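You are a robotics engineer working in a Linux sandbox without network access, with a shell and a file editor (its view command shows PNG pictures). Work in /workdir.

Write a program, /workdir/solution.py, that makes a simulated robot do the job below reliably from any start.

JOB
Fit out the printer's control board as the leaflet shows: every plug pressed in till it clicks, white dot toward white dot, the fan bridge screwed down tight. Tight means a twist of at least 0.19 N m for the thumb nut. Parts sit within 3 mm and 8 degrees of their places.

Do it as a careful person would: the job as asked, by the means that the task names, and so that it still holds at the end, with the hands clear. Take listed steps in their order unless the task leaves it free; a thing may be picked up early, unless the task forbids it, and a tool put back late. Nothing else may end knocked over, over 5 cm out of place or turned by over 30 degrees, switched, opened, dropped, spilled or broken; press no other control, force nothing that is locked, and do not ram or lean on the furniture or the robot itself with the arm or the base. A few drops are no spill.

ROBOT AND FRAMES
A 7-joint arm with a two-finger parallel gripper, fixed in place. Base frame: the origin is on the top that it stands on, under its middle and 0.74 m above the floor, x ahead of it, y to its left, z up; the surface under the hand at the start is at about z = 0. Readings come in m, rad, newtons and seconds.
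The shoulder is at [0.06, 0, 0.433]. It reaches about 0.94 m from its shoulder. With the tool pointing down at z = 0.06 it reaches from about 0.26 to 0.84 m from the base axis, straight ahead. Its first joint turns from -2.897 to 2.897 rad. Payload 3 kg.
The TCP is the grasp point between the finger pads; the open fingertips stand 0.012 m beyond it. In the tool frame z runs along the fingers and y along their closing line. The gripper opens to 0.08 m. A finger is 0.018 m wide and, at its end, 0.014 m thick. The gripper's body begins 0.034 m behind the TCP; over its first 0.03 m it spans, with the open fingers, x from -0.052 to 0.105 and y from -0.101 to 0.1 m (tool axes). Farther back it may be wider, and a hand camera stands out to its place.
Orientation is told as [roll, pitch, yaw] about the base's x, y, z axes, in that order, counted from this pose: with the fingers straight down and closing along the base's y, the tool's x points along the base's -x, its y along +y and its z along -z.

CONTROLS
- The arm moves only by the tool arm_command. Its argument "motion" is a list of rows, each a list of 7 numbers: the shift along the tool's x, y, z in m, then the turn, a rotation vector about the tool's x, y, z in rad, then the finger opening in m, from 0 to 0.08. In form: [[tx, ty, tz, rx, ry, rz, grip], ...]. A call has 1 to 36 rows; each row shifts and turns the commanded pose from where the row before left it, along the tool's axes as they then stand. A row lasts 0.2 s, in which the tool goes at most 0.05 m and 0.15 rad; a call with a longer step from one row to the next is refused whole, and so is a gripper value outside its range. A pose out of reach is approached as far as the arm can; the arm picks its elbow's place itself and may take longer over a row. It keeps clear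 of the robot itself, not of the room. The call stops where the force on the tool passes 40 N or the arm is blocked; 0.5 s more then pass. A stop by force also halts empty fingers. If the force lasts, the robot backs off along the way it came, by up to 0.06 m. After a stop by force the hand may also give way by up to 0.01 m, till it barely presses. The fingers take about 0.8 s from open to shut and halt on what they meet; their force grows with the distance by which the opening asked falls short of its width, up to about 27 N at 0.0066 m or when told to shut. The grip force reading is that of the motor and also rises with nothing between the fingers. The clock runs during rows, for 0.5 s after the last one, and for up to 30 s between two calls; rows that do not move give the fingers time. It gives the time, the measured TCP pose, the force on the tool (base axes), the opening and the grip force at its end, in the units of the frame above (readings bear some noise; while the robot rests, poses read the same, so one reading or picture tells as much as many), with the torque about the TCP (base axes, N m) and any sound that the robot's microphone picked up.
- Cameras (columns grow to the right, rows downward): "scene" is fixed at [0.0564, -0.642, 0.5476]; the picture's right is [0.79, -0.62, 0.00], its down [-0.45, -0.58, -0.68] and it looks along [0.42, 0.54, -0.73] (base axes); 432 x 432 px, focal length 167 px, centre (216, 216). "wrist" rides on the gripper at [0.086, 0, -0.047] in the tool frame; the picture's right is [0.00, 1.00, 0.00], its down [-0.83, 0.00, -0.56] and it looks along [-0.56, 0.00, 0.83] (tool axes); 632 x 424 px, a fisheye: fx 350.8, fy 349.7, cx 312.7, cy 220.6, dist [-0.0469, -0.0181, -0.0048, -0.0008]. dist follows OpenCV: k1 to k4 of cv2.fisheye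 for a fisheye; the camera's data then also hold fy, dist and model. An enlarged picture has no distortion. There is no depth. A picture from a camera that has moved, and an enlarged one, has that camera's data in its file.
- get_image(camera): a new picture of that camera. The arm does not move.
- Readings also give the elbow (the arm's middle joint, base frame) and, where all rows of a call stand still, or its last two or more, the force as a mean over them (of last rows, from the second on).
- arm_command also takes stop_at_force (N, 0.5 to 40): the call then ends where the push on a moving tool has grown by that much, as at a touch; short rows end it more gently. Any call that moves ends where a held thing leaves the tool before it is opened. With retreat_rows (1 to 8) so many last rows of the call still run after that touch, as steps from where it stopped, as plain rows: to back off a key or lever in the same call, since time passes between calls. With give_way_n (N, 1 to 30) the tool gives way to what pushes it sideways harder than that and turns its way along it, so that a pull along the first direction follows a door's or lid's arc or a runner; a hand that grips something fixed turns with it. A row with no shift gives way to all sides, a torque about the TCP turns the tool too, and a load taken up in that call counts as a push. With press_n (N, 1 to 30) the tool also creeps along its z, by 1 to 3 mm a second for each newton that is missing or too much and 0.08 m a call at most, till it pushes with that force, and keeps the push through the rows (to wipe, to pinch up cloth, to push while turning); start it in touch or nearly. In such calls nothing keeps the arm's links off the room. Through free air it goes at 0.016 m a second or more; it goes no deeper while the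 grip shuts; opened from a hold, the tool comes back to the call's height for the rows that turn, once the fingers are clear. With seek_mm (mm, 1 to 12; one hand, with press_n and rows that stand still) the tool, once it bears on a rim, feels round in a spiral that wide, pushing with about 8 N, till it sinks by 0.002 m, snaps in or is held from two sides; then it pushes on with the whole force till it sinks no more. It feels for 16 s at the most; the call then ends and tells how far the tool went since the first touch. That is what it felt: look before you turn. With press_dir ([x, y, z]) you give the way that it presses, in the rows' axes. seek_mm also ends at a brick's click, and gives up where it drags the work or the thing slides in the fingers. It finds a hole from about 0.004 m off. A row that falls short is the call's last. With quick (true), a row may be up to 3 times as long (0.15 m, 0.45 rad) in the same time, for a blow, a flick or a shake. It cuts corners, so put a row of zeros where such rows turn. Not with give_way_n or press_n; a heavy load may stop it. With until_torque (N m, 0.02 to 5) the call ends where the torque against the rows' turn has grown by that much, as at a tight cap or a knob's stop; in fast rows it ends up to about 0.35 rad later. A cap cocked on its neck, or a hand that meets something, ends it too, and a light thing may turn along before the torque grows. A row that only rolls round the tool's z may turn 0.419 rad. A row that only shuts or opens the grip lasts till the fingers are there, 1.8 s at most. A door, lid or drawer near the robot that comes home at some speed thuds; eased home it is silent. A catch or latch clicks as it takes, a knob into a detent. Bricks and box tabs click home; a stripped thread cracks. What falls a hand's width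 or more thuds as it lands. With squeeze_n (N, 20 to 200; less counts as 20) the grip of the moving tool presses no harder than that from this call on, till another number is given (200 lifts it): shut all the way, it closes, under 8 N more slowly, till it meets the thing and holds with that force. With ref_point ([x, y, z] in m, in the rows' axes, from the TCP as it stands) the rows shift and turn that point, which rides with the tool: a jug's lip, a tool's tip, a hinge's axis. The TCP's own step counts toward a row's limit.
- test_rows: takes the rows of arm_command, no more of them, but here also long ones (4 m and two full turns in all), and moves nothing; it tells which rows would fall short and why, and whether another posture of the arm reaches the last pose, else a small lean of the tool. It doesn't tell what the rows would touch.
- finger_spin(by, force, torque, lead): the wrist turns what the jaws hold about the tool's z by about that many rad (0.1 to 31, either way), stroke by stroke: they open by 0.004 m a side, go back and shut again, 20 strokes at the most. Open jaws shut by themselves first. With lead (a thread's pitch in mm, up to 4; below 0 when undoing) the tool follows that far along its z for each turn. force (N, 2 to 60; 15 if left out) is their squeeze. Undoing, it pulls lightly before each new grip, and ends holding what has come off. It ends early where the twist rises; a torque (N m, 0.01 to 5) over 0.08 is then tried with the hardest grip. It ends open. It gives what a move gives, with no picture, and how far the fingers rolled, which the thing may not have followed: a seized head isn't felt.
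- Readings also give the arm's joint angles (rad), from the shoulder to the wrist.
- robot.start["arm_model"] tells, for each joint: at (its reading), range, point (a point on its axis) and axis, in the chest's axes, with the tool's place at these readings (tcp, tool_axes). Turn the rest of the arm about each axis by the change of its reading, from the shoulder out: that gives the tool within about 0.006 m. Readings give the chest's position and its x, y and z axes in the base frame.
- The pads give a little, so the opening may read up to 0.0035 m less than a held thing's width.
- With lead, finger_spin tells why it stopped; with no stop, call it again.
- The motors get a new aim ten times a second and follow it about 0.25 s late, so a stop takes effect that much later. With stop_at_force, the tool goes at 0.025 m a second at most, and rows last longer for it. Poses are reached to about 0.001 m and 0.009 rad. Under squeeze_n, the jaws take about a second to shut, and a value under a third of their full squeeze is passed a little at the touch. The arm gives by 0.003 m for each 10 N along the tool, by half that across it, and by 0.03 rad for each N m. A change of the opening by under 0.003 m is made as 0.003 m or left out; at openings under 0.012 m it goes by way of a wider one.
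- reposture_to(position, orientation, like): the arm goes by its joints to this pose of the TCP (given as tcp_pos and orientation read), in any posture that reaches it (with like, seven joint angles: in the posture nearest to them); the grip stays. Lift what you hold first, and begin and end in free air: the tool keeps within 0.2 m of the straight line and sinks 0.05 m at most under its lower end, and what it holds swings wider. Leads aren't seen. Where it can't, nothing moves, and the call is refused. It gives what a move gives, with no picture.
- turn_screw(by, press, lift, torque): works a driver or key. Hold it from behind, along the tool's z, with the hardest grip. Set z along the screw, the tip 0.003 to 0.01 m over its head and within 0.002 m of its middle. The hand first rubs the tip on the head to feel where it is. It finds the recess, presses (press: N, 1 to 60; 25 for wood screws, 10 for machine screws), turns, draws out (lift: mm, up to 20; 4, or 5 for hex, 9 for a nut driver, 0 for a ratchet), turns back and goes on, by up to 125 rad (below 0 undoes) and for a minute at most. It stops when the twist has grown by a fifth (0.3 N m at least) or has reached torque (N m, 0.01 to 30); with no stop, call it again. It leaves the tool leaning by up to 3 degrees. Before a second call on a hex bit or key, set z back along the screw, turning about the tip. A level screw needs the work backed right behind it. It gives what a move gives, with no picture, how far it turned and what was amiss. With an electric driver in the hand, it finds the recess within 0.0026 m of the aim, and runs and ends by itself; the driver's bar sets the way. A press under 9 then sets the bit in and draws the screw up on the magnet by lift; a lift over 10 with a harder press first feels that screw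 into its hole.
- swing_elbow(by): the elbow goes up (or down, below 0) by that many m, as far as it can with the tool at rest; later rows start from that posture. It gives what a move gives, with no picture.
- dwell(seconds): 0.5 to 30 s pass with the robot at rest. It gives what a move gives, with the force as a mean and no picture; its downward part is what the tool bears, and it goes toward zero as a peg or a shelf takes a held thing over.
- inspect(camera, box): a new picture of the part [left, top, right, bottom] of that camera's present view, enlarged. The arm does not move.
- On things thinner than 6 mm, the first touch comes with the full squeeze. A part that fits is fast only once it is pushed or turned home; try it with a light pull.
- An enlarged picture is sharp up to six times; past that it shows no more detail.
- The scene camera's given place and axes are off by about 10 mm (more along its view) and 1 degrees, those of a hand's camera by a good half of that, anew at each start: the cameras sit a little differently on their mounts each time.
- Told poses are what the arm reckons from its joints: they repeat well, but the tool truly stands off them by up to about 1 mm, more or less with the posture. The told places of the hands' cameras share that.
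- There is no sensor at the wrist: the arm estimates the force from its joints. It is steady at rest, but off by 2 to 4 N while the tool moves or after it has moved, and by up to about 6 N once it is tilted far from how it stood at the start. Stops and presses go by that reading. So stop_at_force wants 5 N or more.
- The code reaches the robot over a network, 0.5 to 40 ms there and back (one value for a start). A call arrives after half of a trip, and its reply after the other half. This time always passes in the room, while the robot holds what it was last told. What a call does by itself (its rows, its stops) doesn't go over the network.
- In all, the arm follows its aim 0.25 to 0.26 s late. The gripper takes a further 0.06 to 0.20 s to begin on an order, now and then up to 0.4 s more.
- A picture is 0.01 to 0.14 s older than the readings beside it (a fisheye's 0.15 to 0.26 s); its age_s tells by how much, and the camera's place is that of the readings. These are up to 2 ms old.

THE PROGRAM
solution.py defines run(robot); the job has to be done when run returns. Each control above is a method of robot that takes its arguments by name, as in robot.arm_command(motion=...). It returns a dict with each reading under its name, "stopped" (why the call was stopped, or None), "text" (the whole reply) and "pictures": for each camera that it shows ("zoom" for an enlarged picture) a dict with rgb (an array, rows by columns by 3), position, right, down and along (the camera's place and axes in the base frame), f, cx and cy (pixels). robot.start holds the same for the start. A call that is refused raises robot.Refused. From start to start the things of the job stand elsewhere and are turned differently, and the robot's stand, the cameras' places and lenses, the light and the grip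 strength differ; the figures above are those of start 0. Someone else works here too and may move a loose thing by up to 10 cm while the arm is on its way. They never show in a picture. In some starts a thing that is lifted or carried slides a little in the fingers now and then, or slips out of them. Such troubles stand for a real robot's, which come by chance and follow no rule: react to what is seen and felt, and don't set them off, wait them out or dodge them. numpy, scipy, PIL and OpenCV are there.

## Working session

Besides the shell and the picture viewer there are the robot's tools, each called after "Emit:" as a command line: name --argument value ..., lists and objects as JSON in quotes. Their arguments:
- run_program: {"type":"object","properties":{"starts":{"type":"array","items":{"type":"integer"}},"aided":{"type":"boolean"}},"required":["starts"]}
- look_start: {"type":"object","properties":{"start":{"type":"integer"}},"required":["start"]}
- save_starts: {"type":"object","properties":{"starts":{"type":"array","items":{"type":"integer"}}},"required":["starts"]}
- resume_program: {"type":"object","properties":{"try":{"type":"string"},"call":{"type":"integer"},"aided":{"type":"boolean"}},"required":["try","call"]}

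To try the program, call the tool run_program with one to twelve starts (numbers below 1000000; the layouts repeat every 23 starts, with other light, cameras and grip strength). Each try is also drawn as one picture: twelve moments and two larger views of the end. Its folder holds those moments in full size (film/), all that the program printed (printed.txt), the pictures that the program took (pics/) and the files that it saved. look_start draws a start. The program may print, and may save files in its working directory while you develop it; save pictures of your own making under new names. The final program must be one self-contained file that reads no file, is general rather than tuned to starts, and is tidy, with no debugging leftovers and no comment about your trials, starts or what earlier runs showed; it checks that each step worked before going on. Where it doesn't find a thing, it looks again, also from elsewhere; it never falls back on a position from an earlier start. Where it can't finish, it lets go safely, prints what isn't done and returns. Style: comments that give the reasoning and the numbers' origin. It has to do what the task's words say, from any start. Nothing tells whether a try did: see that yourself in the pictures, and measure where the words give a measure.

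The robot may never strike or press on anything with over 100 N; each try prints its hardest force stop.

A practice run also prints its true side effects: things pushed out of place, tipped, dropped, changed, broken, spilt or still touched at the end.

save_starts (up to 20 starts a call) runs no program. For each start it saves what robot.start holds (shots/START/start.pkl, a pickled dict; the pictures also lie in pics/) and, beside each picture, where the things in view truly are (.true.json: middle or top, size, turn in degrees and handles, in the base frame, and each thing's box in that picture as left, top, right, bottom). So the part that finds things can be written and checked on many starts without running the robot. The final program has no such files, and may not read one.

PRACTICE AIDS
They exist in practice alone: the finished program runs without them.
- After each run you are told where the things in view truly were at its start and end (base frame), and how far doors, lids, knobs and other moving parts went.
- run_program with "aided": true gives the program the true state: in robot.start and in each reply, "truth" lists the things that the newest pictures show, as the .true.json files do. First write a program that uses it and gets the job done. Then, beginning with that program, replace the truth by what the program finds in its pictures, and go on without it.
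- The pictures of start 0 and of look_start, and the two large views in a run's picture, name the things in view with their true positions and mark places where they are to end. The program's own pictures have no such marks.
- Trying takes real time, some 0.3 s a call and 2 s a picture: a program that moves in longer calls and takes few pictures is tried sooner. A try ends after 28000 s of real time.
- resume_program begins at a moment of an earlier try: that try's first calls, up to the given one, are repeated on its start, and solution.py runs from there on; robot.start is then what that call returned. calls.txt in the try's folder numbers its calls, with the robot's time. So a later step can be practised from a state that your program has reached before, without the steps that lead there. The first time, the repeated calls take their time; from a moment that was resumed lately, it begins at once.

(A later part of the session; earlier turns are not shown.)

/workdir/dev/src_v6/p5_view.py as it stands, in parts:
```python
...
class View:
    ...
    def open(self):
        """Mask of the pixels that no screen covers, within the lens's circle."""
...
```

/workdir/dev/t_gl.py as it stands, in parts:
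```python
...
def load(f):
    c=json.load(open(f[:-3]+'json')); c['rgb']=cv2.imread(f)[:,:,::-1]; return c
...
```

Emit:
run_program --starts '[171,172,173,174,175,176,177,178,179,180,182,185]'

```text
start 171: the program ran to its end; ended at 1419 s after 880 calls; force stops 0; side effects: none; picture: runs/063_start171/film.png
truly, at the start (base frame, m): fan bridge middle [0.067, -0.435, 0.007], turned -90.0 degrees; white spacer middle [0.026, -0.575, 0.017], turned -57.0 degrees; white spacer middle [0.29, -0.7, 0.017], turned 156.0 degrees; blue motor driver middle [0.391, -0.295, 0.008], turned -98.0 degrees; blue motor driver middle [0.158, -0.303, 0.008], turned 148.0 degrees; blue motor driver middle [0.297, -0.478, 0.011], turned -51.0 degrees; blue motor driver middle [0.174, -0.025, 0.008], turned 46.0 degrees; gold motor driver middle [-0.014, -0.331, 0.008], turned 63.0 degrees; green terminal plug middle [0.066, -0.649, 0.008], turned 174.0 degrees; green terminal plug middle [0.285, -0.613, 0.008], turned -165.0 degrees; green terminal plug middle [-0.105, -0.638, 0.008], turned 43.0 degrees; red fuse middle [0.204, -0.65, 0.009], turned -95.0 degrees; yellow fuse middle [0.12, -0.484, 0.007], turned 178.0 degrees; orange relay middle [0.056, -0.222, 0.009], turned -59.0 degrees; wireless module middle [0.157, -0.78, 0.026], turned -101.0 degrees; teal firmware stick middle [0.093, -0.742, 0.027], turned -101.0 degrees
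truly, at the end (base frame, m): fan bridge middle [0.234, -0.451, 0.052], turned -90.0 degrees; blue motor driver middle [0.235, -0.45, 0.023], turned -90.0 degrees; blue motor driver middle [0.235, -0.418, 0.023], turned -90.0 degrees; blue motor driver middle [0.235, -0.386, 0.023], turned -90.0 degrees; green terminal plug middle [0.16, -0.384, 0.022], turned -90.0 degrees; green terminal plug middle [0.16, -0.358, 0.023], turned -89.0 degrees; green terminal plug middle [0.16, -0.41, 0.022], turned -90.0 degrees; red fuse middle [0.16, -0.438, 0.022], turned -91.0 degrees; yellow fuse middle [0.16, -0.46, 0.021], turned -90.0 degrees; orange relay middle [0.16, -0.488, 0.023], turned -90.0 degrees; wireless module middle [0.16, -0.518, 0.032], turned -90.0 degrees; teal firmware stick middle [0.16, -0.545, 0.032], turned -90.0 degrees; thumb nut middle [0.235, -0.354, 0.057], turned -102.0 degrees; thumb nut middle [0.235, -0.546, 0.056], turned -6.0 degrees; leaflet middle [0.473, -0.567, 0.133], turned -80.0 degrees; plug holder middle [0.137, -0.705, 0.006], turned -101.0 degrees

start 172: the program ran to its end; ended at 1383 s after 855 calls; force stops 0; side effects: none; picture: runs/063_start172/film.png
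truly, at the start (base frame, m): fan bridge middle [0.384, -0.385, 0.007], turned 123.0 degrees; white spacer middle [0.357, -0.189, 0.017], turned -88.0 degrees; white spacer middle [0.515, -0.376, 0.017], turned 102.0 degrees; blue motor driver middle [0.32, -0.103, 0.013], turned -46.0 degrees; blue motor driver middle [0.478, 0.109, 0.008], turned 166.0 degrees; blue motor driver middle [0.345, 0.148, 0.008], turned -154.0 degrees; blue motor driver middle [0.468, 0.017, 0.008], turned 104.0 degrees; gold motor driver middle [0.457, -0.276, 0.008], turned 36.0 degrees; green terminal plug middle [0.567, -0.369, 0.008], turned 131.0 degrees; green terminal plug middle [0.662, -0.224, 0.012], turned -167.0 degrees; green terminal plug middle [0.735, -0.314, 0.008], turned -121.0 degrees; red fuse middle [0.537, -0.503, 0.003], turned -18.0 degrees; yellow fuse middle [0.781, -0.334, 0.003], turned 38.0 degrees; orange relay middle [0.651, -0.158, 0.011], turned 69.0 degrees; wireless module middle [0.78, -0.45, 0.026], turned -42.0 degrees; teal firmware stick middle [0.714, -0.485, 0.027], turned -42.0 degrees
truly, at the end (base frame, m): fan bridge middle [0.555, -0.152, 0.052], turned 135.0 degrees; blue motor driver middle [0.555, -0.152, 0.023], turned -45.0 degrees; blue motor driver middle [0.578, -0.175, 0.023], turned -45.0 degrees; gold motor driver middle [0.6, -0.197, 0.023], turned -45.0 degrees; green terminal plug middle [0.456, -0.159, 0.022], turned -45.0 degrees; green terminal plug middle [0.437, -0.14, 0.023], turned -45.0 degrees; green terminal plug middle [0.474, -0.177, 0.022], turned -45.0 degrees; red fuse middle [0.494, -0.196, 0.021], turned -45.0 degrees; yellow fuse middle [0.509, -0.212, 0.021], turned -45.0 degrees; orange relay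 middle [0.529, -0.232, 0.023], turned -44.0 degrees; wireless module middle [0.55, -0.253, 0.031], turned -45.0 degrees; teal firmware stick middle [0.569, -0.271, 0.032], turned 135.0 degrees; thumb nut middle [0.487, -0.084, 0.056], turned -113.0 degrees; thumb nut middle [0.623, -0.22, 0.056], turned 19.0 degrees; leaflet middle [0.781, -0.012, 0.133], turned -46.0 degrees; plug holder middle [0.705, -0.429, 0.006], turned -42.0 degrees

start 173: the program ran to its end; ended at 1535 s after 965 calls; force stops 0; side effects: none; picture: runs/063_start173/film.png
truly, at the start (base frame, m): fan bridge middle [0.598, 0.378, 0.007], turned 75.0 degrees; white spacer middle [0.725, 0.091, 0.017], turned 126.0 degrees; white spacer middle [0.502, 0.295, 0.017], turned 122.0 degrees; blue motor driver middle [0.828, 0.039, 0.008], turned 103.0 degrees; blue motor driver middle [0.739, 0.206, 0.015], turned -148.0 degrees; blue motor driver middle [0.691, 0.373, 0.008], turned 92.0 degrees; blue motor driver middle [0.778, 0.062, 0.008], turned -36.0 degrees; gold motor driver middle [0.683, 0.254, 0.008], turned -127.0 degrees; green terminal plug middle [0.359, 0.379, 0.008], turned 148.0 degrees; green terminal plug middle [0.339, 0.087, 0.014], turned 108.0 degrees; green terminal plug middle [0.431, 0.074, 0.012], turned 38.0 degrees; red fuse middle [0.255, 0.346, 0.003], turned -72.0 degrees; yellow fuse middle [0.398, 0.442, 0.003], turned 96.0 degrees; orange relay middle [0.715, 0.305, 0.009], turned 31.0 degrees; wireless module middle [0.221, 0.101, 0.026], turned 176.0 degrees; teal firmware stick middle [0.251, 0.169, 0.027], turned 176.0 degrees
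truly, at the end (base frame, m): fan bridge middle [0.55, 0.115, 0.052], turned 0.0 degrees; white spacer middle [0.454, 0.115, 0.028], turned 128.0 degrees; blue motor driver middle [0.518, 0.115, 0.023], turned 180.0 degrees; green terminal plug middle [0.59, 0.19, 0.022], turned 180.0 degrees; green terminal plug middle [0.616, 0.19, 0.023], turned -180.0 degrees; green terminal plug middle [0.642, 0.19, 0.022], turned -180.0 degrees; red fuse middle [0.562, 0.19, 0.021], turned 179.0 degrees; yellow fuse middle [0.54, 0.19, 0.021], turned 180.0 degrees; orange relay middle [0.512, 0.19, 0.023], turned -180.0 degrees; wireless module middle [0.483, 0.19, 0.031], turned -180.0 degrees; teal firmware stick middle [0.456, 0.19, 0.032], turned 0.0 degrees; thumb nut middle [0.454, 0.115, 0.056], turned -172.0 degrees; plug holder middle [0.293, 0.131, 0.006], turned 176.0 degrees; leaflet middle [0.515, -0.124, 0.133], turned 171.0 degrees; driver holder middle [0.818, 0.186, 0.006], turned 179.0 degrees

start 174: the program ran to its end; ended at 1534 s after 973 calls; force stops 0; side effects: none; picture: runs/063_start174/film.png
truly, at the start (base frame, m): fan bridge middle [0.472, 0.235, 0.007], turned -135.0 degrees; white spacer middle [0.485, 0.335, 0.017], turned 26.0 degrees; white spacer middle [0.569, 0.367, 0.017], turned -10.0 degrees; blue motor driver middle [0.675, 0.226, 0.011], turned 73.0 degrees; blue motor driver middle [0.835, 0.221, 0.008], turned -134.0 degrees; blue motor driver middle [0.778, 0.296, 0.012], turned -28.0 degrees; blue motor driver middle [0.444, 0.363, 0.008], turned 78.0 degrees; gold motor driver middle [0.543, 0.451, 0.008], turned 61.0 degrees; green terminal plug middle [0.322, 0.131, 0.008], turned -173.0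 degrees; green terminal plug middle [0.363, 0.227, 0.008], turned 76.0 degrees; green terminal plug middle [0.288, 0.297, 0.008], turned -108.0 degrees; red fuse middle [0.435, 0.095, 0.007], turned -128.0 degrees; yellow fuse middle [0.377, -0.107, 0.009], turned -66.0 degrees; orange relay middle [0.647, 0.262, 0.009], turned -47.0 degrees; wireless module middle [0.338, -0.133, 0.026], turned -115.0 degrees; teal firmware stick middle [0.286, -0.081, 0.027], turned -115.0 degrees
truly, at the end (base frame, m): fan bridge middle [0.591, 0.117, 0.052], turned -135.0 degrees; white spacer middle [0.523, 0.049, 0.028], turned -40.0 degrees; green terminal plug middle [0.584, 0.216, 0.022], turned -135.0 degrees; green terminal plug middle [0.602, 0.235, 0.022], turned -135.0 degrees; green terminal plug middle [0.566, 0.198, 0.022], turned -136.0 degrees; red fuse middle [0.546, 0.178, 0.021], turned -136.0 degrees; yellow fuse middle [0.531, 0.163, 0.021], turned -135.0 degrees; orange relay middle [0.511, 0.143, 0.023], turned -135.0 degrees; wireless module middle [0.49, 0.122, 0.031], turned -135.0 degrees; teal firmware stick middle [0.471, 0.103, 0.032], turned 44.0 degrees; thumb nut middle [0.523, 0.049, 0.056], turned -91.0 degrees; leaflet middle [0.672, -0.07, 0.133], turned -139.0 degrees; plug holder middle [0.337, -0.056, 0.006], turned -115.0 degrees; driver holder middle [0.728, 0.347, 0.006], turned -135.0 degrees

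start 175: the program ran to its end; ended at 1422 s after 871 calls; force stops 0; side effects: none; picture: runs/063_start175/film.png
truly, at the start (base frame, m): fan bridge middle [0.292, 0.169, 0.007], turned 26.0 degrees; white spacer middle [0.67, 0.105, 0.017], turned -138.0 degrees; white spacer middle [0.223, -0.273, 0.017], turned 42.0 degrees; blue motor driver middle [0.716, 0.125, 0.008], turned -80.0 degrees; blue motor driver middle [0.84, 0.154, 0.008], turned -139.0 degrees; blue motor driver middle [0.632, 0.323, 0.014], turned -14.0 degrees; blue motor driver middle [0.528, 0.24, 0.008], turned -91.0 degrees; gold motor driver middle [0.398, 0.354, 0.008], turned -92.0 degrees; green terminal plug middle [0.265, -0.062, 0.014], turned -146.0 degrees; green terminal plug middle [0.164, 0.041, 0.008], turned -67.0 degrees; green terminal plug middle [0.324, 0.064, 0.008], turned 109.0 degrees; red fuse middle [0.442, -0.049, 0.007], turned -137.0 degrees; yellow fuse middle [0.345, -0.246, 0.003], turned 134.0 degrees; orange relay middle [0.454, 0.226, 0.009], turned 21.0 degrees; wireless module middle [0.265, -0.166, 0.026], turned -135.0 degrees; teal firmware stick middle [0.233, -0.099, 0.027], turned -135.0 degrees
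truly, at the end (base frame, m): fan bridge middle [0.52, 0.046, 0.052], turned 45.0 degrees; white spacer middle [0.452, -0.022, 0.028], turned 101.0 degrees; blue motor driver middle [0.497, 0.023, 0.023], turned -135.0 degrees; gold motor driver middle [0.474, 0.001, 0.023], turned -135.0 degrees; green terminal plug middle [0.513, 0.146, 0.022], turned -135.0 degrees; green terminal plug middle [0.495, 0.127, 0.023], turned -135.0 degrees; green terminal plug middle [0.532, 0.164, 0.022], turned -135.0 degrees; red fuse middle [0.475, 0.108, 0.021], turned -135.0 degrees; yellow fuse middle [0.46, 0.092, 0.021], turned -135.0 degrees; orange relay middle [0.44, 0.072, 0.023], turned -135.0 degrees; wireless module middle [0.419, 0.051, 0.031], turned -136.0 degrees; teal firmware stick middle [0.4, 0.033, 0.032], turned 45.0 degrees; thumb nut middle [0.588, 0.114, 0.056], turned -69.0 degrees; thumb nut middle [0.452, -0.022, 0.056], turned 34.0 degrees; plug holder middle [0.29, -0.092, 0.006], turned -135.0 degrees; leaflet middle [0.7, -0.109, 0.133], turned -136.0 degrees

start 176: the program ran to its end; ended at 1426 s after 890 calls; force stops 0; side effects: none; picture: runs/063_start176/film.png
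truly, at the start (base frame, m): fan bridge middle [0.472, 0.233, 0.007], turned -135.0 degrees; white spacer middle [0.662, 0.436, 0.017], turned 154.0 degrees; white spacer middle [0.197, 0.206, 0.017], turned -29.0 degrees; blue motor driver middle [0.754, 0.188, 0.008], turned 143.0 degrees; blue motor driver middle [0.606, 0.344, 0.013], turned 146.0 degrees; blue motor driver middle [0.407, 0.253, 0.008], turned 160.0 degrees; blue motor driver middle [0.857, 0.166, 0.008], turned -37.0 degrees; gold motor driver middle [0.725, 0.257, 0.011], turned -36.0 degrees; green terminal plug middle [0.348, -0.227, 0.008], turned -25.0 degrees; green terminal plug middle [0.424, -0.118, 0.008], turned 162.0 degrees; green terminal plug middle [0.475, -0.033, 0.008], turned 64.0 degrees; red fuse middle [0.429, 0.112, 0.007], turned 40.0 degrees; yellow fuse middle [0.428, 0.308, 0.003], turned -130.0 degrees; orange relay middle [0.57, 0.39, 0.009], turned -113.0 degrees; wireless module middle [0.331, -0.075, 0.026], turned -129.0 degrees; teal firmware stick middle [0.292, -0.012, 0.027], turned -129.0 degrees
truly, at the end (base frame, m): fan bridge middle [0.591, 0.117, 0.053], turned -135.0 degrees; white spacer middle [0.522, 0.048, 0.028], turned -159.0 degrees; green terminal plug middle [0.566, 0.198, 0.022], turned -136.0 degrees; green terminal plug middle [0.584, 0.216, 0.022], turned -135.0 degrees; green terminal plug middle [0.603, 0.235, 0.022], turned -135.0 degrees; red fuse middle [0.546, 0.178, 0.022], turned -135.0 degrees; yellow fuse middle [0.53, 0.163, 0.022], turned -135.0 degrees; orange relay middle [0.511, 0.143, 0.023], turned -135.0 degrees; wireless module middle [0.489, 0.122, 0.031], turned -136.0 degrees; teal firmware stick middle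 [0.471, 0.104, 0.033], turned -136.0 degrees; thumb nut middle [0.523, 0.049, 0.056], turned -177.0 degrees; leaflet middle [0.671, -0.109, 0.133], turned -147.0 degrees; plug holder middle [0.347, 0.002, 0.006], turned -129.0 degrees; driver holder middle [0.711, 0.352, 0.006], turned -133.0 degrees

start 177: the program ran to its end; ended at 2028 s after 1278 calls; force stops 0; side effects: none; picture: runs/063_start177/film.png
truly, at the start (base frame, m): fan bridge middle [0.426, 0.192, 0.007], turned -132.0 degrees; white spacer middle [0.52, 0.344, 0.017], turned -34.0 degrees; white spacer middle [0.302, 0.021, 0.017], turned 132.0 degrees; blue motor driver middle [0.431, 0.397, 0.008], turned 128.0 degrees; blue motor driver middle [0.661, 0.282, 0.014], turned 121.0 degrees; blue motor driver middle [0.556, 0.281, 0.012], turned -152.0 degrees; blue motor driver middle [0.617, 0.216, 0.01], turned -144.0 degrees; gold motor driver middle [0.373, 0.269, 0.008], turned 154.0 degrees; green terminal plug middle [0.263, 0.134, 0.008], turned 39.0 degrees; green terminal plug middle [0.198, 0.019, 0.008], turned 99.0 degrees; green terminal plug middle [0.4, -0.06, 0.014], turned 79.0 degrees; red fuse middle [0.251, 0.062, 0.003], turned 173.0 degrees; yellow fuse middle [0.332, -0.149, 0.009], turned -62.0 degrees; orange relay middle [0.341, 0.303, 0.009], turned -73.0 degrees; wireless module middle [0.311, -0.199, 0.026], turned -135.0 degrees; teal firmware stick middle [0.279, -0.133, 0.027], turned -135.0 degrees
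truly, at the end (base frame, m): fan bridge middle [0.52, 0.047, 0.052], turned -135.0 degrees; white spacer middle [0.452, -0.022, 0.028], turned 27.0 degrees; green terminal plug middle [0.513, 0.145, 0.023], turned -136.0 degrees; green terminal plug middle [0.495, 0.127, 0.022], turned -136.0 degrees; green terminal plug middle [0.532, 0.164, 0.023], turned -135.0 degrees; red fuse middle [0.475, 0.107, 0.021], turned -135.0 degrees; yellow fuse middle [0.46, 0.092, 0.021], turned -135.0 degrees; orange relay middle [0.44, 0.072, 0.023], turned -135.0 degrees; wireless module middle [0.419, 0.052, 0.031], turned -135.0 degrees; teal firmware stick middle [0.401, 0.033, 0.032], turned 45.0 degrees; thumb nut middle [0.588, 0.114, 0.056], turned -112.0 degrees; thumb nut middle [0.452, -0.022, 0.056], turned 105.0 degrees; plug holder middle [0.336, -0.126, 0.006], turned -134.0 degrees; leaflet middle [0.605, -0.207, 0.133], turned -143.0 degrees; driver holder middle [0.654, 0.326, 0.006], turned -135.0 degrees

start 178: the program ran to its end; ended at 1414 s after 895 calls; force stops 0; side effects: none; picture: runs/063_start178/film.png
truly, at the start (base frame, m): fan bridge middle [0.522, 0.283, 0.007], turned -135.0 degrees; white spacer middle [0.417, 0.402, 0.017], turned -154.0 degrees; white spacer middle [0.558, 0.087, 0.017], turned -151.0 degrees; blue motor driver middle [0.511, 0.49, 0.008], turned 106.0 degrees; blue motor driver middle [0.646, 0.417, 0.008], turned 162.0 degrees; blue motor driver middle [0.559, 0.507, 0.008], turned 134.0 degrees; blue motor driver middle [0.47, 0.343, 0.008], turned 121.0 degrees; gold motor driver middle [0.828, 0.256, 0.008], turned -104.0 degrees; green terminal plug middle [0.442, 0.372,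 0.008], turned -60.0 degrees; green terminal plug middle [0.674, 0.093, 0.008], turned -23.0 degrees; green terminal plug middle [0.401, 0.078, 0.014], turned -145.0 degrees; red fuse middle [0.575, -0.002, 0.003], turned -148.0 degrees; yellow fuse middle [0.268, -0.06, 0.003], turned 30.0 degrees; orange relay middle [0.799, 0.296, 0.009], turned -145.0 degrees; wireless module middle [0.347, 0.009, 0.026], turned -146.0 degrees; teal firmware stick middle [0.329, 0.081, 0.027], turned -146.0 degrees
truly, at the end (base frame, m): fan bridge middle [0.662, 0.188, 0.052], turned -135.0 degrees; white spacer middle [0.594, 0.12, 0.028], turned -174.0 degrees; green terminal plug middle [0.655, 0.287, 0.022], turned -136.0 degrees; green terminal plug middle [0.673, 0.305, 0.023], turned -136.0 degrees; green terminal plug middle [0.636, 0.268, 0.022], turned -135.0 degrees; red fuse middle [0.617, 0.249, 0.021], turned 46.0 degrees; yellow fuse middle [0.601, 0.233, 0.022], turned -135.0 degrees; orange relay middle [0.581, 0.214, 0.023], turned -135.0 degrees; wireless module middle [0.56, 0.193, 0.031], turned -134.0 degrees; teal firmware stick middle [0.542, 0.174, 0.033], turned 45.0 degrees; thumb nut middle [0.729, 0.255, 0.056], turned -135.0 degrees; thumb nut middle [0.593, 0.119, 0.056], turned -62.0 degrees; leaflet middle [0.814, 0.024, 0.133], turned -143.0 degrees; plug holder middle [0.386, 0.077, 0.006], turned -146.0 degrees; driver holder middle [0.799, 0.417, 0.006], turned -135.0 degrees

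start 179: the program ran to its end; ended at 481 s after 615 calls; force stops 0; side effects: none; picture: runs/063_start179/film.png
truly, at the start (base frame, m): fan bridge middle [0.621, 0.168, 0.007], turned 2.0 degrees; white spacer middle [0.659, 0.095, 0.017], turned -68.0 degrees; white spacer middle [0.668, 0.399, 0.017], turned -173.0 degrees; blue motor driver middle [0.297, 0.337, 0.011], turned 105.0 degrees; blue motor driver middle [0.281, 0.268, 0.014], turned -173.0 degrees; blue motor driver middle [0.177, 0.411, 0.008], turned -169.0 degrees; blue motor driver middle [0.412, 0.121, 0.008], turned 25.0 degrees; gold motor driver middle [0.329, 0.074, 0.008], turned -75.0 degrees; green terminal plug middle [0.866, 0.246, 0.014], turned -31.0 degrees; red fuse middle [0.73, 0.286, 0.009], turned -156.0 degrees; yellow fuse middle [0.648, 0.28, 0.003], turned 146.0 degrees; orange relay middle [0.612, 0.392, 0.012], turned 90.0 degrees; wireless module middle [0.844, 0.314, 0.026], turned 0.0 degrees; teal firmware stick middle [0.82, 0.244, 0.027], turned 0.0 degrees; thumb nut middle [0.131, 0.451, 0.007], turned 61.0 degrees; thumb nut middle [0.462, 0.13, 0.007], turned 169.0 degrees
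truly, at the end (base frame, m): fan bridge middle [0.621, 0.168, 0.007], turned 2.0 degrees; white spacer middle [0.659, 0.095, 0.017], turned -68.0 degrees; white spacer middle [0.668, 0.399, 0.017], turned -173.0 degrees; blue motor driver middle [0.075, 0.164, 0.008], turned -180.0 degrees; blue motor driver middle [0.436, 0.335, 0.023], turned 0.0 degrees; blue motor driver middle [0.5, 0.335, 0.023], turned 0.0 degrees; blue motor driver middle [0.468, 0.335, 0.023], turned 0.0 degrees; gold motor driver middle [0.329, 0.074, 0.008], turned -75.0 degrees; green terminal plug middle [0.87, 0.182, 0.008], turned -36.0 degrees; green terminal plug middle [0.771, 0.144, 0.008], turned 178.0 degrees; green terminal plug middle [0.866, 0.246, 0.014], turned -31.0 degrees; red fuse middle [0.73, 0.286, 0.009], turned -156.0 degrees; yellow fuse middle [0.648, 0.28, 0.003], turned 146.0 degrees; orange relay middle [0.612, 0.392, 0.012], turned 90.0 degrees; wireless module middle [0.844, 0.314, 0.026], turned 0.0 degrees; teal firmware stick middle [0.82, 0.244, 0.027], turned 0.0 degrees
Not finished: the blue driver is nowhere to be seen. Not fitted: blue driver, gold driver, green plug, green plug, green plug, red fuse, yellow fuse, relay, wireless module, firmware stick, spacer, spacer, fan bridge, thumb nut, thumb nut

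start 180: the program ran to its end; ended at 1449 s after 905 calls; force stops 1, the hardest at 40 N; side effects: none; picture: runs/063_start180/film.png
truly, at the start (base frame, m): fan bridge middle [0.512, 0.019, 0.007], turned 0.0 degrees; white spacer middle [0.688, -0.028, 0.017], turned -4.0 degrees; white spacer middle [0.476, -0.09, 0.017], turned -59.0 degrees; blue motor driver middle [0.444, 0.25, 0.012], turned 168.0 degrees; blue motor driver middle [0.528, -0.061, 0.008], turned -26.0 degrees; blue motor driver middle [0.302, -0.026, 0.008], turned -144.0 degrees; blue motor driver middle [0.18, 0.085, 0.018], turned 0.0 degrees; gold motor driver middle [0.407, 0.288, 0.008], turned 178.0 degrees; green terminal plug middle [0.364, 0.081, 0.01], turned -163.0 degrees; green terminal plug middle [0.612, -0.1, 0.008], turned 178.0 degrees; green terminal plug middle [0.554, 0.071, 0.012], turned 176.0 degrees; red fuse middle [0.805, -0.042, 0.003], turned -13.0 degrees; yellow fuse middle [0.83, 0.23, 0.003], turned -51.0 degrees; orange relay middle [0.336, -0.071, 0.009], turned 0.0 degrees; wireless module middle [0.815, 0.15, 0.026], turned -3.0 degrees; teal firmware stick middle [0.786, 0.081, 0.027], turned -3.0 degrees
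truly, at the end (base frame, m): fan bridge middle [0.5, 0.185, 0.053], turned 0.0 degrees; blue motor driver middle [0.436, 0.185, 0.023], turned 0.0 degrees; blue motor driver middle [0.468, 0.185, 0.023], turned 0.0 degrees; blue motor driver middle [0.5, 0.185, 0.023], turned 0.0 degrees; green terminal plug middle [0.408, 0.11, 0.023], turned -1.0 degrees; green terminal plug middle [0.46, 0.11, 0.023], turned 0.0 degrees; green terminal plug middle [0.434, 0.11, 0.022], turned -1.0 degrees; red fuse middle [0.488, 0.11, 0.021], turned 0.0 degrees; yellow fuse middle [0.51, 0.11, 0.021], turned 0.0 degrees; orange relay middle [0.538, 0.11, 0.023], turned 0.0 degrees; wireless module middle [0.568, 0.11, 0.031], turned 0.0 degrees; teal firmware stick middle [0.595, 0.11, 0.033], turned 0.0 degrees; thumb nut middle [0.596, 0.185, 0.057], turned 175.0 degrees; plug holder middle [0.743, 0.119, 0.006], turned -3.0 degrees; leaflet middle [0.446, 0.431, 0.133], turned 4.0 degrees; driver holder middle [0.244, 0.12, 0.006], turned 1.0 degrees

start 182: the program ran to its end; ended at 1399 s after 881 calls; force stops 0; side effects: none; picture: runs/063_start182/film.png
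truly, at the start (base frame, m): fan bridge middle [0.1, -0.452, 0.007], turned -93.0 degrees; white spacer middle [0.399, -0.094, 0.017], turned -131.0 degrees; white spacer middle [0.028, -0.585, 0.017], turned -168.0 degrees; blue motor driver middle [0.396, -0.307, 0.008], turned -59.0 degrees; blue motor driver middle [0.038, -0.306, 0.008], turned 64.0 degrees; blue motor driver middle [0.13, -0.289, 0.008], turned 56.0 degrees; blue motor driver middle [-0.022, -0.316, 0.008], turned 171.0 degrees; gold motor driver middle [0.203, -0.273, 0.008], turned -99.0 degrees; green terminal plug middle [0.084, -0.694, 0.008], turned -145.0 degrees; green terminal plug middle [0.029, -0.759, 0.008], turned 12.0 degrees; green terminal plug middle [0.28, -0.66, 0.014], turned 97.0 degrees; red fuse middle [0.166, -0.456, 0.007], turned 1.0 degrees; yellow fuse middle [0.323, -0.669, 0.003], turned -17.0 degrees; orange relay middle [0.362, -0.403, 0.009], turned -94.0 degrees; wireless module middle [0.24, -0.82, 0.026], turned -98.0 degrees; teal firmware stick middle [0.174, -0.786, 0.027], turned -98.0 degrees
truly, at the end (base frame, m): fan bridge middle [0.285, -0.45, 0.052], turned -90.0 degrees; white spacer middle [0.284, -0.546, 0.028], turned -169.0 degrees; green terminal plug middle [0.21, -0.384, 0.022], turned -90.0 degrees; green terminal plug middle [0.21, -0.41, 0.022], turned -91.0 degrees; green terminal plug middle [0.21, -0.358, 0.022], turned -91.0 degrees; red fuse middle [0.21, -0.438, 0.021], turned -90.0 degrees; yellow fuse middle [0.21, -0.46, 0.022], turned -90.0 degrees; orange relay middle [0.21, -0.488, 0.023], turned -90.0 degrees; wireless module middle [0.21, -0.518, 0.031], turned -90.0 degrees; teal firmware stick middle [0.21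, -0.543, 0.033], turned -90.0 degrees; thumb nut middle [0.285, -0.354, 0.056], turned -126.0 degrees; thumb nut middle [0.285, -0.546, 0.056], turned 63.0 degrees; plug holder middle [0.215, -0.746, 0.006], turned -98.0 degrees; leaflet middle [0.536, -0.423, 0.133], turned -92.0 degrees; driver holder middle [0.226, -0.16, 0.006], turned -86.0 degrees

start 185: the program ran to its end; ended at 1421 s after 886 calls; force stops 1, the hardest at 40 N; side effects: none; picture: runs/063_start185/film.png
truly, at the start (base frame, m): fan bridge middle [0.419, 0.085, 0.007], turned -90.0 degrees; white spacer middle [0.277, 0.373, 0.017], turned 114.0 degrees; white spacer middle [0.575, 0.07, 0.017], turned -114.0 degrees; blue motor driver middle [0.347, 0.141, 0.008], turned 29.0 degrees; blue motor driver middle [0.599, 0.171, 0.008], turned 90.0 degrees; blue motor driver middle [0.371, 0.244, 0.012], turned -118.0 degrees; blue motor driver middle [0.264, 0.083, 0.008], turned 19.0 degrees; gold motor driver middle [0.299, 0.434, 0.008], turned 26.0 degrees; green terminal plug middle [0.665, 0.106, 0.008], turned -43.0 degrees; green terminal plug middle [0.856, 0.16, 0.008], turned -34.0 degrees; green terminal plug middle [0.552, 0.133, 0.008], turned -113.0 degrees; red fuse middle [0.494, 0.104, 0.003], turned 40.0 degrees; yellow fuse middle [0.745, 0.27, 0.009], turned 29.0 degrees; orange relay middle [0.34, 0.505, 0.009], turned -98.0 degrees; wireless module middle [0.831, 0.3, 0.026], turned 2.0 degrees; teal firmware stick middle [0.808, 0.229, 0.027], turned 2.0 degrees
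truly, at the end (base frame, m): fan bridge middle [0.5, 0.335, 0.052], turned 0.0 degrees; white spacer middle [0.596, 0.335, 0.028], turned -98.0 degrees; green terminal plug middle [0.434, 0.26, 0.023], turned 0.0 degrees; green terminal plug middle [0.46, 0.26, 0.023], turned 0.0 degrees; green terminal plug middle [0.408, 0.26, 0.022], turned 1.0 degrees; red fuse middle [0.488, 0.26, 0.022], turned 0.0 degrees; yellow fuse middle [0.51, 0.26, 0.021], turned 0.0 degrees; orange relay middle [0.538, 0.26, 0.023], turned 0.0 degrees; wireless module middle [0.568, 0.26, 0.031], turned 0.0 degrees; teal firmware stick middle [0.594, 0.26, 0.033], turned 0.0 degrees; thumb nut middle [0.404, 0.335, 0.056], turned 151.0 degrees; thumb nut middle [0.596, 0.335, 0.056], turned -69.0 degrees; leaflet middle [0.624, 0.509, 0.133], turned -19.0 degrees; plug holder middle [0.762, 0.263, 0.006], turned 2.0 degrees; driver holder middle [0.24, 0.27, 0.006], turned 0.0 degrees
```

```bash
cd /workdir; cat dev/seq.py; ls runs/063_start179; grep -n "left the tool" runs/063_start179/calls.txt | cut -c1-250; head -3 runs/063_start179/calls.txt | cut -c1-250; grep -n "STAND\b" src/*.py | head; sed -n 1,79p src/p3_coll.py | grep -n -A8 "^STAND"
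```

```text
"""seq.py RUNDIR a b : call letters; seq.py RUNDIR p CALL... : montage of the pictures of those calls -> pics/a.jpg"""
import sys,glob,os,cv2,numpy as np,json
d='/workdir/runs/'+sys.argv[1]
calls=[l.split() for l in open(d+'/calls.txt') if l[0].isdigit()]
fs=sorted(glob.glob(d+'/pics/*.png'),key=lambda f:int(os.path.basename(f).split('_')[0])); fs=[f for f in fs if not os.path.basename(f).startswith('000')]
m=dict(zip([int(c[0]) for c in calls if c[-1] in('inspect','get_image')],fs))
if sys.argv[2]=='p':
    T=[]
    for c in map(int,sys.argv[3:]):
        i=cv2.imread(m[c]); k=280/max(i.shape[:2]); i=cv2.resize(i,None,fx=k,fy=k,interpolation=cv2.INTER_AREA); i=np.pad(i,((0,280-i.shape[0]),(0,280-i.shape[1]),(0,0))); cv2.putText(i,str(c),(2,14),0,.5,(0,255,255),1); T.append(i)
    while len(T)%4: T.append(T[0]*0)
    cv2.imwrite('/workdir/pics/a.jpg',np.vstack([np.hstack(T[i:i+4]) for i in range(0,len(T),4)]))
else:
    a,b=map(int,sys.argv[2:4]); L={'arm_command':'a','reposture_to':'r'}
    print(''.join(L.get(c[-1]) or f" {'i' if c[-1]=='inspect' else 'G'}{c[0]} " for c in calls if a<=int(c[0])<=b))
calls.txt
film
film.png
pics
printed.txt
solution.py
1 1.3 s arm_command
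2 3.8 s reposture_to
3 3.8 s get_image
src/p3_coll.py:54:STAND = np.array([*TRUNK, box((-300, -130, 72), (147, 222, 103), 4), box((-300, -95, 0), (100, 185, 72)),
src/p3_coll.py:69:    beside = gap(box(tool[:3, 3], tool[:3, 3] + 90 * Z)[None], STAND, 35) < 35
src/p7_arm.py:34:        self.obstacles = lambda: np.vstack([TABLE, STAND])
src/p8_bench.py:64:            return np.vstack([UNSEEN_ROOM, STAND])
src/p8_bench.py:65:        return np.vstack([TABLE, STAND, placed(np.vstack([BOARD_BOXES, WALL]), self.board),
54:STAND = np.array([*TRUNK, box((-300, -130, 72), (147, 222, 103), 4), box((-300, -95, 0), (100, 185, 72)),
55-                  box((-165, 168, 100), (-165, 168, 2000), 55)])
56-
57-
58-def fingers(opening, closed=None):
59-    """The fingers at this opening, or all that they sweep in closing from there to `closed`."""
60-    inner, outer = (opening if closed is None else closed) / 2, opening / 2
61-    steps = ((FINGER_HALF, 14.5, -8, TIP), (10.5, 21, -18, -8), (10.5, 27, -34, -18))
62-    return np.array([[0, side * (inner + outer + thick) / 2, (z0 + z1) / 2, *np.eye(3).ravel(),
```

View /workdir/runs/063_start179/film.png

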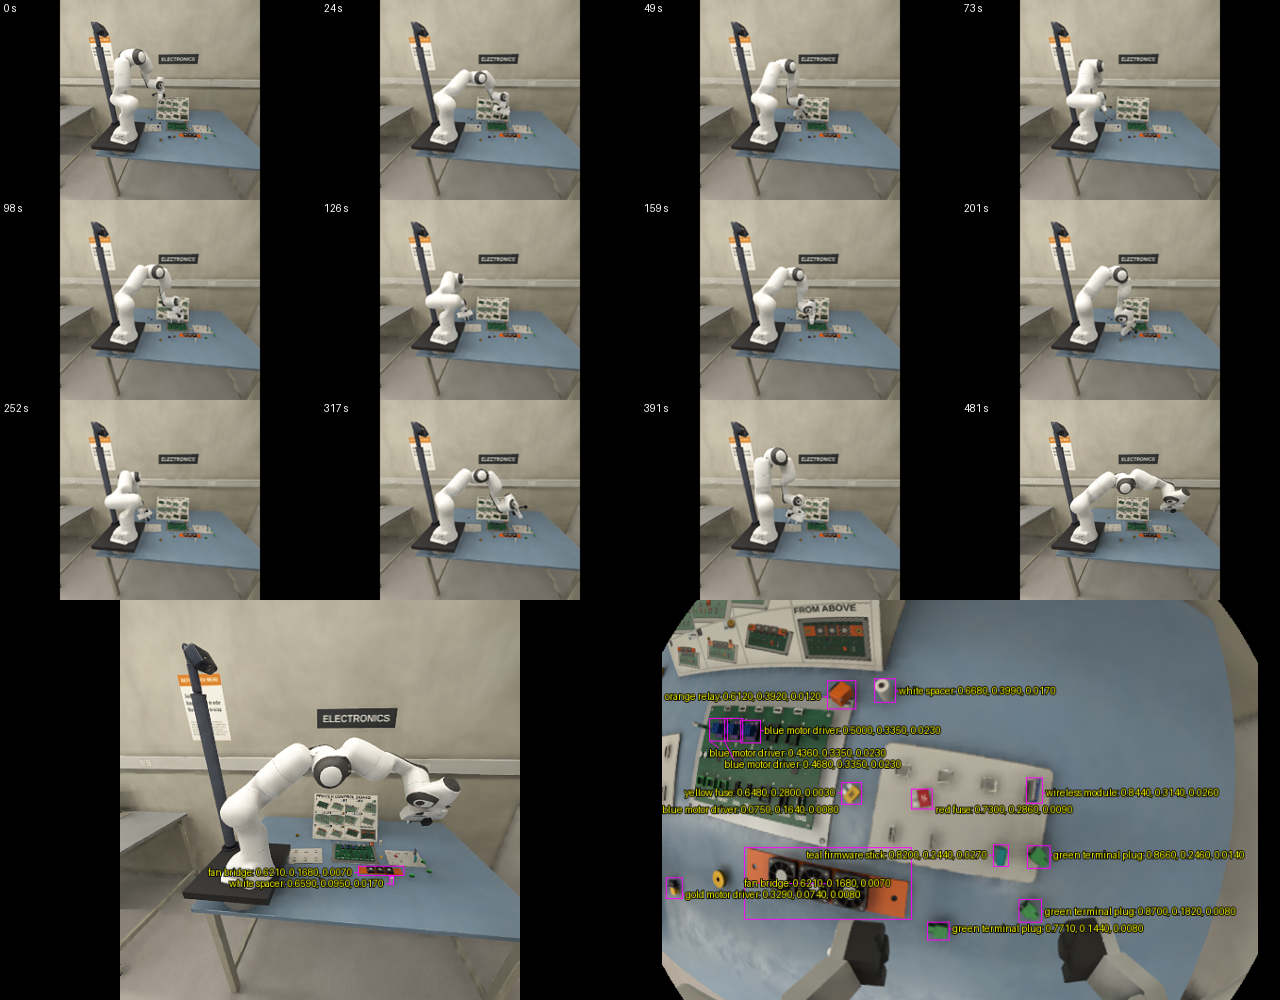

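```bash
cd /workdir && python dev/seq.py 063_start179 40 260; sed -n '105,200p' runs/063_start179/calls.txt | tr '\n' ';' | sed 's/arm_command/a/g; s/reposture_to/r/g'
```

```text
 i40  i41  i42  i43  i44  i45  i46  i47  i48  i49 r i51 aaaarrrr i60 aaaaarr i68 aaaaraar G77 rr i80 rrr i84 aaaarrrrrr i95 aaaaarr i103 aaaarrrrr i113 aa i116 a i118 aaaaaaaaaaar i131 arr i135 aaaarr i142 aaaaarr i150 aaaarrr i158 aa i161 a i163 aaaaaaaaar i174 arrrr i180 aaaarrr i188 aaaaarr i196 aaaarrrrr i206 aa i209 a i211 aaaaaar i219 r G221  i222 r G224  i225 r G227  i228 r G230 rr G233 r G235  i236 r G238 rr i241  i242  i243  i244  i245  i246  i247  i248  i249  i250  i251  i252  i253  i254  i255  i256  i257  i258  i259  i260 
105 138.7 s a;106 139.6 s a;107 141.3 s a;108 142.4 s r;109 143.4 s r;110 144.4 s r;111 145.6 s r;112 146.6 s r;113 146.6 s inspect;114 147.4 s a;115 150.1 s a;116 150.1 s inspect;117 151.1 s a;118 151.1 s inspect;119 152.9 s a;120 154.1 s a;121 156.9 s a;122 158.0 s a;123 159.1 s a;124 160.2 s a;125 161.3 s a;126 162.0 s a;127 163.3 s a;128 164.6 s a;129 165.5 s a;130 166.2 s r;131 166.2 s inspect;132 167.7 s a;133 169.2 s r;134 170.6 s r;135 170.6 s inspect;136 172.2 s a;137 176.1 s a;138 177.2 s a;139 178.9 s a;140 181.4 s r;141 184.0 s r;142 184.0 s inspect;143 184.8 s a;144 189.9 s a;145 190.8 s a;146 192.5 s a;147 193.8 s a;148 195.0 s r;149 196.3 s r;150 196.3 s inspect;151 198.0 s a;152 201.3 s a;153 202.4 s a;154 204.1 s a;155 205.0 s r;156 206.0 s r;157 206.9 s r;158 206.9 s inspect;159 207.7 s a;160 210.4 s a;161 210.4 s inspect;162 211.4 s a;163 211.4 s inspect;164 213.7 s a;165 214.8 s a;166 215.9 s a;167 217.0 s a;168 218.1 s a;169 218.8 s a;170 220.1 s a;171 221.6 s a;172 222.5 s a;173 223.3 s r;174 223.3 s inspect;175 224.6 s a;176 225.5 s r;177 227.4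 s r;178 229.1 s r;179 230.3 s r;180 230.3 s inspect;181 232.0 s a;182 235.9 s a;183 237.0 s a;184 238.9 s a;185 241.0 s r;186 243.2 s r;187 245.3 s r;188 245.3 s inspect;189 246.0 s a;190 251.4 s a;191 252.3 s a;192 254.1 s a;193 255.3 s a;194 256.7 s r;195 258.4 s r;196 258.4 s inspect;197 260.1 s a;198 263.4 s a;199 264.4 s a;200 266.1 s a;
```

```bash
cd /workdir && python dev/seq.py 063_start179 p 51 60 68 77 80 84 224 227; sed -n '52,80p' runs/063_start179/calls.txt | tr '\n' ';' | sed 's/arm_command/a/g; s/reposture_to/r/g'
```

```text
52 49.1 s a;53 53.2 s a;54 54.1 s a;55 55.8 s a;56 57.0 s r;57 58.1 s r;58 59.4 s r;59 60.6 s r;60 60.6 s inspect;61 61.4 s a;62 66.5 s a;63 67.4 s a;64 69.1 s a;65 70.4 s a;66 72.7 s r;67 75.1 s r;68 75.1 s inspect;69 76.9 s a;70 80.8 s a;71 81.7 s a;72 83.4 s a;73 85.2 s r;74 86.3 s a;75 87.6 s a;76 89.7 s r;77 89.7 s get_image;78 92.4 s r;79 94.6 s r;80 94.6 s inspect;
```

View /workdir/pics/a.jpg

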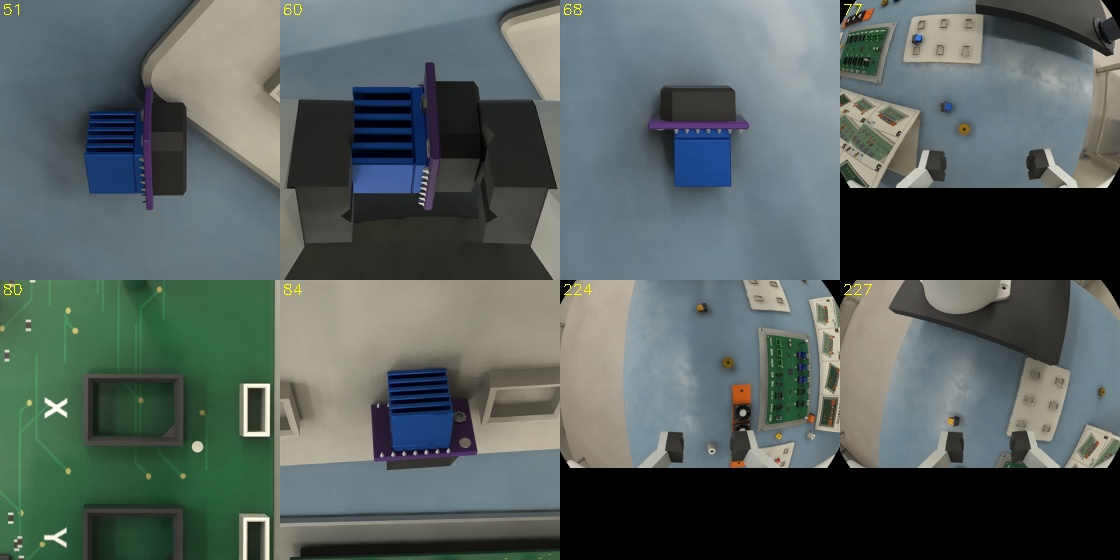

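```bash
cd /workdir && cat > /tmp/q.py <<'EOF'
import sys,glob,os,json,numpy as np
d='/workdir/runs/063_start179'
calls=[l.split() for l in open(d+'/calls.txt') if l[0].isdigit()]
fs=sorted(glob.glob(d+'/pics/*.png'),key=lambda f:int(os.path.basename(f).split('_')[0])); fs=[f for f in fs if not os.path.basename(f).startswith('000')]
m=dict(zip([int(c[0]) for c in calls if c[-1] in('inspect','get_image')],fs))
for c in (51,60,68,77):
    j=json.load(open(m[c][:-4]+'.json')); p=np.array(j['position']); a=np.array(j['along'])
    print(c,p.round(3),a.round(2),(p+a*(0.008-p[2])/a[2]).round(3), m[c])
EOF
python /tmp/q.py; cat > solution.py <<'EOF'
def run(robot):
    r=robot.start
    print({k:v for k,v in r.items() if k not in('pictures','arm_model','truth','text')})
    for c in ('wrist','scene'):
        t=robot.get_image(camera=c)['truth']; t=t['things'] if isinstance(t,dict) else t
        print(c,[(x['centre'],x.get('yaw')) for x in t if 'blue' in x['name']])
EOF
```

```text
51 [0.367 0.292 0.145] [-0.46  0.17 -0.87] [0.294 0.318 0.008] /workdir/runs/063_start179/pics/058_zoom.png
60 [0.144 0.474 0.119] [-0.23 -0.64 -0.73] [0.109 0.377 0.008] /workdir/runs/063_start179/pics/070_zoom.png
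68 [0.11  0.385 0.182] [ 0.32 -0.12 -0.94] [0.169 0.363 0.008] /workdir/runs/063_start179/pics/080_zoom.png
77 [0.106 0.382 0.329] [ 0.  0. -1.] [0.106 0.383 0.008] /workdir/runs/063_start179/pics/091_wrist.png
```

Emit:
resume_program --try "063_start179" --call 72 --aided true

```text
start 179: the program ran to its end; ended at 83 s after 2 calls; force stops 0; side effects: cb driver0 is still touched; picture: runs/064_start179/film.png
truly, at the start (base frame, m): fan bridge middle [0.621, 0.168, 0.007], turned 2.0 degrees; white spacer middle [0.659, 0.095, 0.017], turned -68.0 degrees; white spacer middle [0.668, 0.399, 0.017], turned -173.0 degrees; blue motor driver middle [0.297, 0.337, 0.011], turned 105.0 degrees; blue motor driver middle [0.281, 0.268, 0.014], turned -173.0 degrees; blue motor driver middle [0.177, 0.411, 0.008], turned -169.0 degrees; blue motor driver middle [0.412, 0.121, 0.008], turned 25.0 degrees; gold motor driver middle [0.329, 0.074, 0.008], turned -75.0 degrees; green terminal plug middle [0.866, 0.246, 0.014], turned -31.0 degrees; red fuse middle [0.73, 0.286, 0.009], turned -156.0 degrees; yellow fuse middle [0.648, 0.28, 0.003], turned 146.0 degrees; orange relay middle [0.612, 0.392, 0.012], turned 90.0 degrees; wireless module middle [0.844, 0.314, 0.026], turned 0.0 degrees; teal firmware stick middle [0.82, 0.244, 0.027], turned 0.0 degrees; thumb nut middle [0.131, 0.451, 0.007], turned 61.0 degrees; thumb nut middle [0.462, 0.13, 0.007], turned 169.0 degrees
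truly, at the end (base frame, m): fan bridge middle [0.621, 0.168, 0.007], turned 2.0 degrees; white spacer middle [0.659, 0.095, 0.017], turned -68.0 degrees; white spacer middle [0.668, 0.399, 0.017], turned -173.0 degrees; blue motor driver middle [0.109, 0.385, 0.076], turned 159.0 degrees; blue motor driver middle [0.281, 0.268, 0.014], turned -173.0 degrees; blue motor driver middle [0.177, 0.411, 0.008], turned -169.0 degrees; blue motor driver middle [0.412, 0.121, 0.008], turned 25.0 degrees; gold motor driver middle [0.329, 0.074, 0.008], turned -75.0 degrees; green terminal plug middle [0.87, 0.182, 0.008], turned -36.0 degrees; green terminal plug middle [0.771, 0.144, 0.008], turned 178.0 degrees; green terminal plug middle [0.866, 0.246, 0.014], turned -31.0 degrees; red fuse middle [0.73, 0.286, 0.009], turned -156.0 degrees; yellow fuse middle [0.648, 0.28, 0.003], turned 146.0 degrees; orange relay middle [0.612, 0.392, 0.012], turned 90.0 degrees; wireless module middle [0.844, 0.314, 0.026], turned 0.0 degrees; teal firmware stick middle [0.82, 0.244, 0.027], turned 0.0 degrees
{'stopped': None, 't': 83.4, 'tcp_pos': [0.0967, 0.3892, 0.0881], 'orientation': [-0.011, 0.942, 2.779], 'contact_force': [-1.5, -0.8, -0.7], 'wrist_torque': [-0.04, 0.06, -0.16], 'width': 0.013, 'finger_force': 34.4, 'joint angles': [2.04, 0.661, -0.26, 2.299, -0.761, 0.951, -0.302], 'elbow': [-0.0379, 0.2391, 0.6332], "joints allow a turn about the tool's z of": [0.0, -3.491], 'chest position': [0.0, -0.0, 0.433], 'chest axes': [[1.0, 0.0, 0.0], [0.0, 1.0, 0.0], [0.0, 0.0, 1.0]]}
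wrist [([0.109, 0.385, 0.076], 159.0), ([0.281, 0.268, 0.014], -173.0), ([0.177, 0.411, 0.008], -169.0), ([0.412, 0.121, 0.008], 25.0)]
scene [([0.109, 0.385, 0.076], 159.0), ([0.281, 0.268, 0.014], -173.0), ([0.177, 0.411, 0.008], -169.0), ([0.412, 0.121, 0.008], 25.0)]
```

Emit:
resume_program --try "063_start179" --call 73 --aided true

```text
start 179: the program ran to its end; ended at 85 s after 2 calls; force stops 0; side effects: cb driver0 is still touched; picture: runs/065_start179/film.png
truly, at the start (base frame, m): fan bridge middle [0.621, 0.168, 0.007], turned 2.0 degrees; white spacer middle [0.659, 0.095, 0.017], turned -68.0 degrees; white spacer middle [0.668, 0.399, 0.017], turned -173.0 degrees; blue motor driver middle [0.297, 0.337, 0.011], turned 105.0 degrees; blue motor driver middle [0.281, 0.268, 0.014], turned -173.0 degrees; blue motor driver middle [0.177, 0.411, 0.008], turned -169.0 degrees; blue motor driver middle [0.412, 0.121, 0.008], turned 25.0 degrees; gold motor driver middle [0.329, 0.074, 0.008], turned -75.0 degrees; green terminal plug middle [0.866, 0.246, 0.014], turned -31.0 degrees; red fuse middle [0.73, 0.286, 0.009], turned -156.0 degrees; yellow fuse middle [0.648, 0.28, 0.003], turned 146.0 degrees; orange relay middle [0.612, 0.392, 0.012], turned 90.0 degrees; wireless module middle [0.844, 0.314, 0.026], turned 0.0 degrees; teal firmware stick middle [0.82, 0.244, 0.027], turned 0.0 degrees; thumb nut middle [0.131, 0.451, 0.007], turned 61.0 degrees; thumb nut middle [0.462, 0.13, 0.007], turned 169.0 degrees
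truly, at the end (base frame, m): fan bridge middle [0.621, 0.168, 0.007], turned 2.0 degrees; white spacer middle [0.659, 0.095, 0.017], turned -68.0 degrees; blue motor driver middle [0.115, 0.374, 0.071], turned 73.0 degrees; blue motor driver middle [0.281, 0.268, 0.014], turned -173.0 degrees; blue motor driver middle [0.177, 0.411, 0.008], turned -169.0 degrees; blue motor driver middle [0.412, 0.121, 0.008], turned 25.0 degrees; gold motor driver middle [0.329, 0.074, 0.008], turned -75.0 degrees; green terminal plug middle [0.771, 0.144, 0.008], turned 178.0 degrees; yellow fuse middle [0.648, 0.28, 0.003], turned 146.0 degrees; thumb nut middle [0.131, 0.451, 0.007], turned 61.0 degrees; thumb nut middle [0.462, 0.13, 0.007], turned 169.0 degrees; driver holder middle [0.222, 0.253, 0.006], turned 6.0 degrees; leaflet middle [0.447, 0.525, 0.133], turned -1.0 degrees
{'stopped': None, 't': 85.4, 'tcp_pos': [0.1066, 0.3828, 0.0838], 'orientation': [0.747, 0.422, -2.648], 'contact_force': [-0.6, -2.0, -2.5], 'wrist_torque': [0.06, -0.12, 0.0], 'width': 0.013, 'finger_force': 34.4, 'joint angles': [1.862, 0.646, -0.18, 2.267, -0.565, 0.958, -1.281], 'elbow': [0.0011, 0.2481, 0.6372], 'chest position': [0.0, -0.0, 0.433], 'chest axes': [[1.0, 0.0, 0.0], [0.0, 1.0, 0.0], [0.0, 0.0, 1.0]]}
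wrist [([0.115, 0.375, 0.071], 72.0), ([0.281, 0.268, 0.014], -173.0), ([0.177, 0.411, 0.008], -169.0), ([0.412, 0.121, 0.008], 25.0)]
scene [([0.115, 0.374, 0.071], 73.0), ([0.281, 0.268, 0.014], -173.0), ([0.177, 0.411, 0.008], -169.0), ([0.412, 0.121, 0.008], 25.0)]
```

```bash
cd /workdir && cp dev/final_v6.py solution.py
```

```text
(no output)
```

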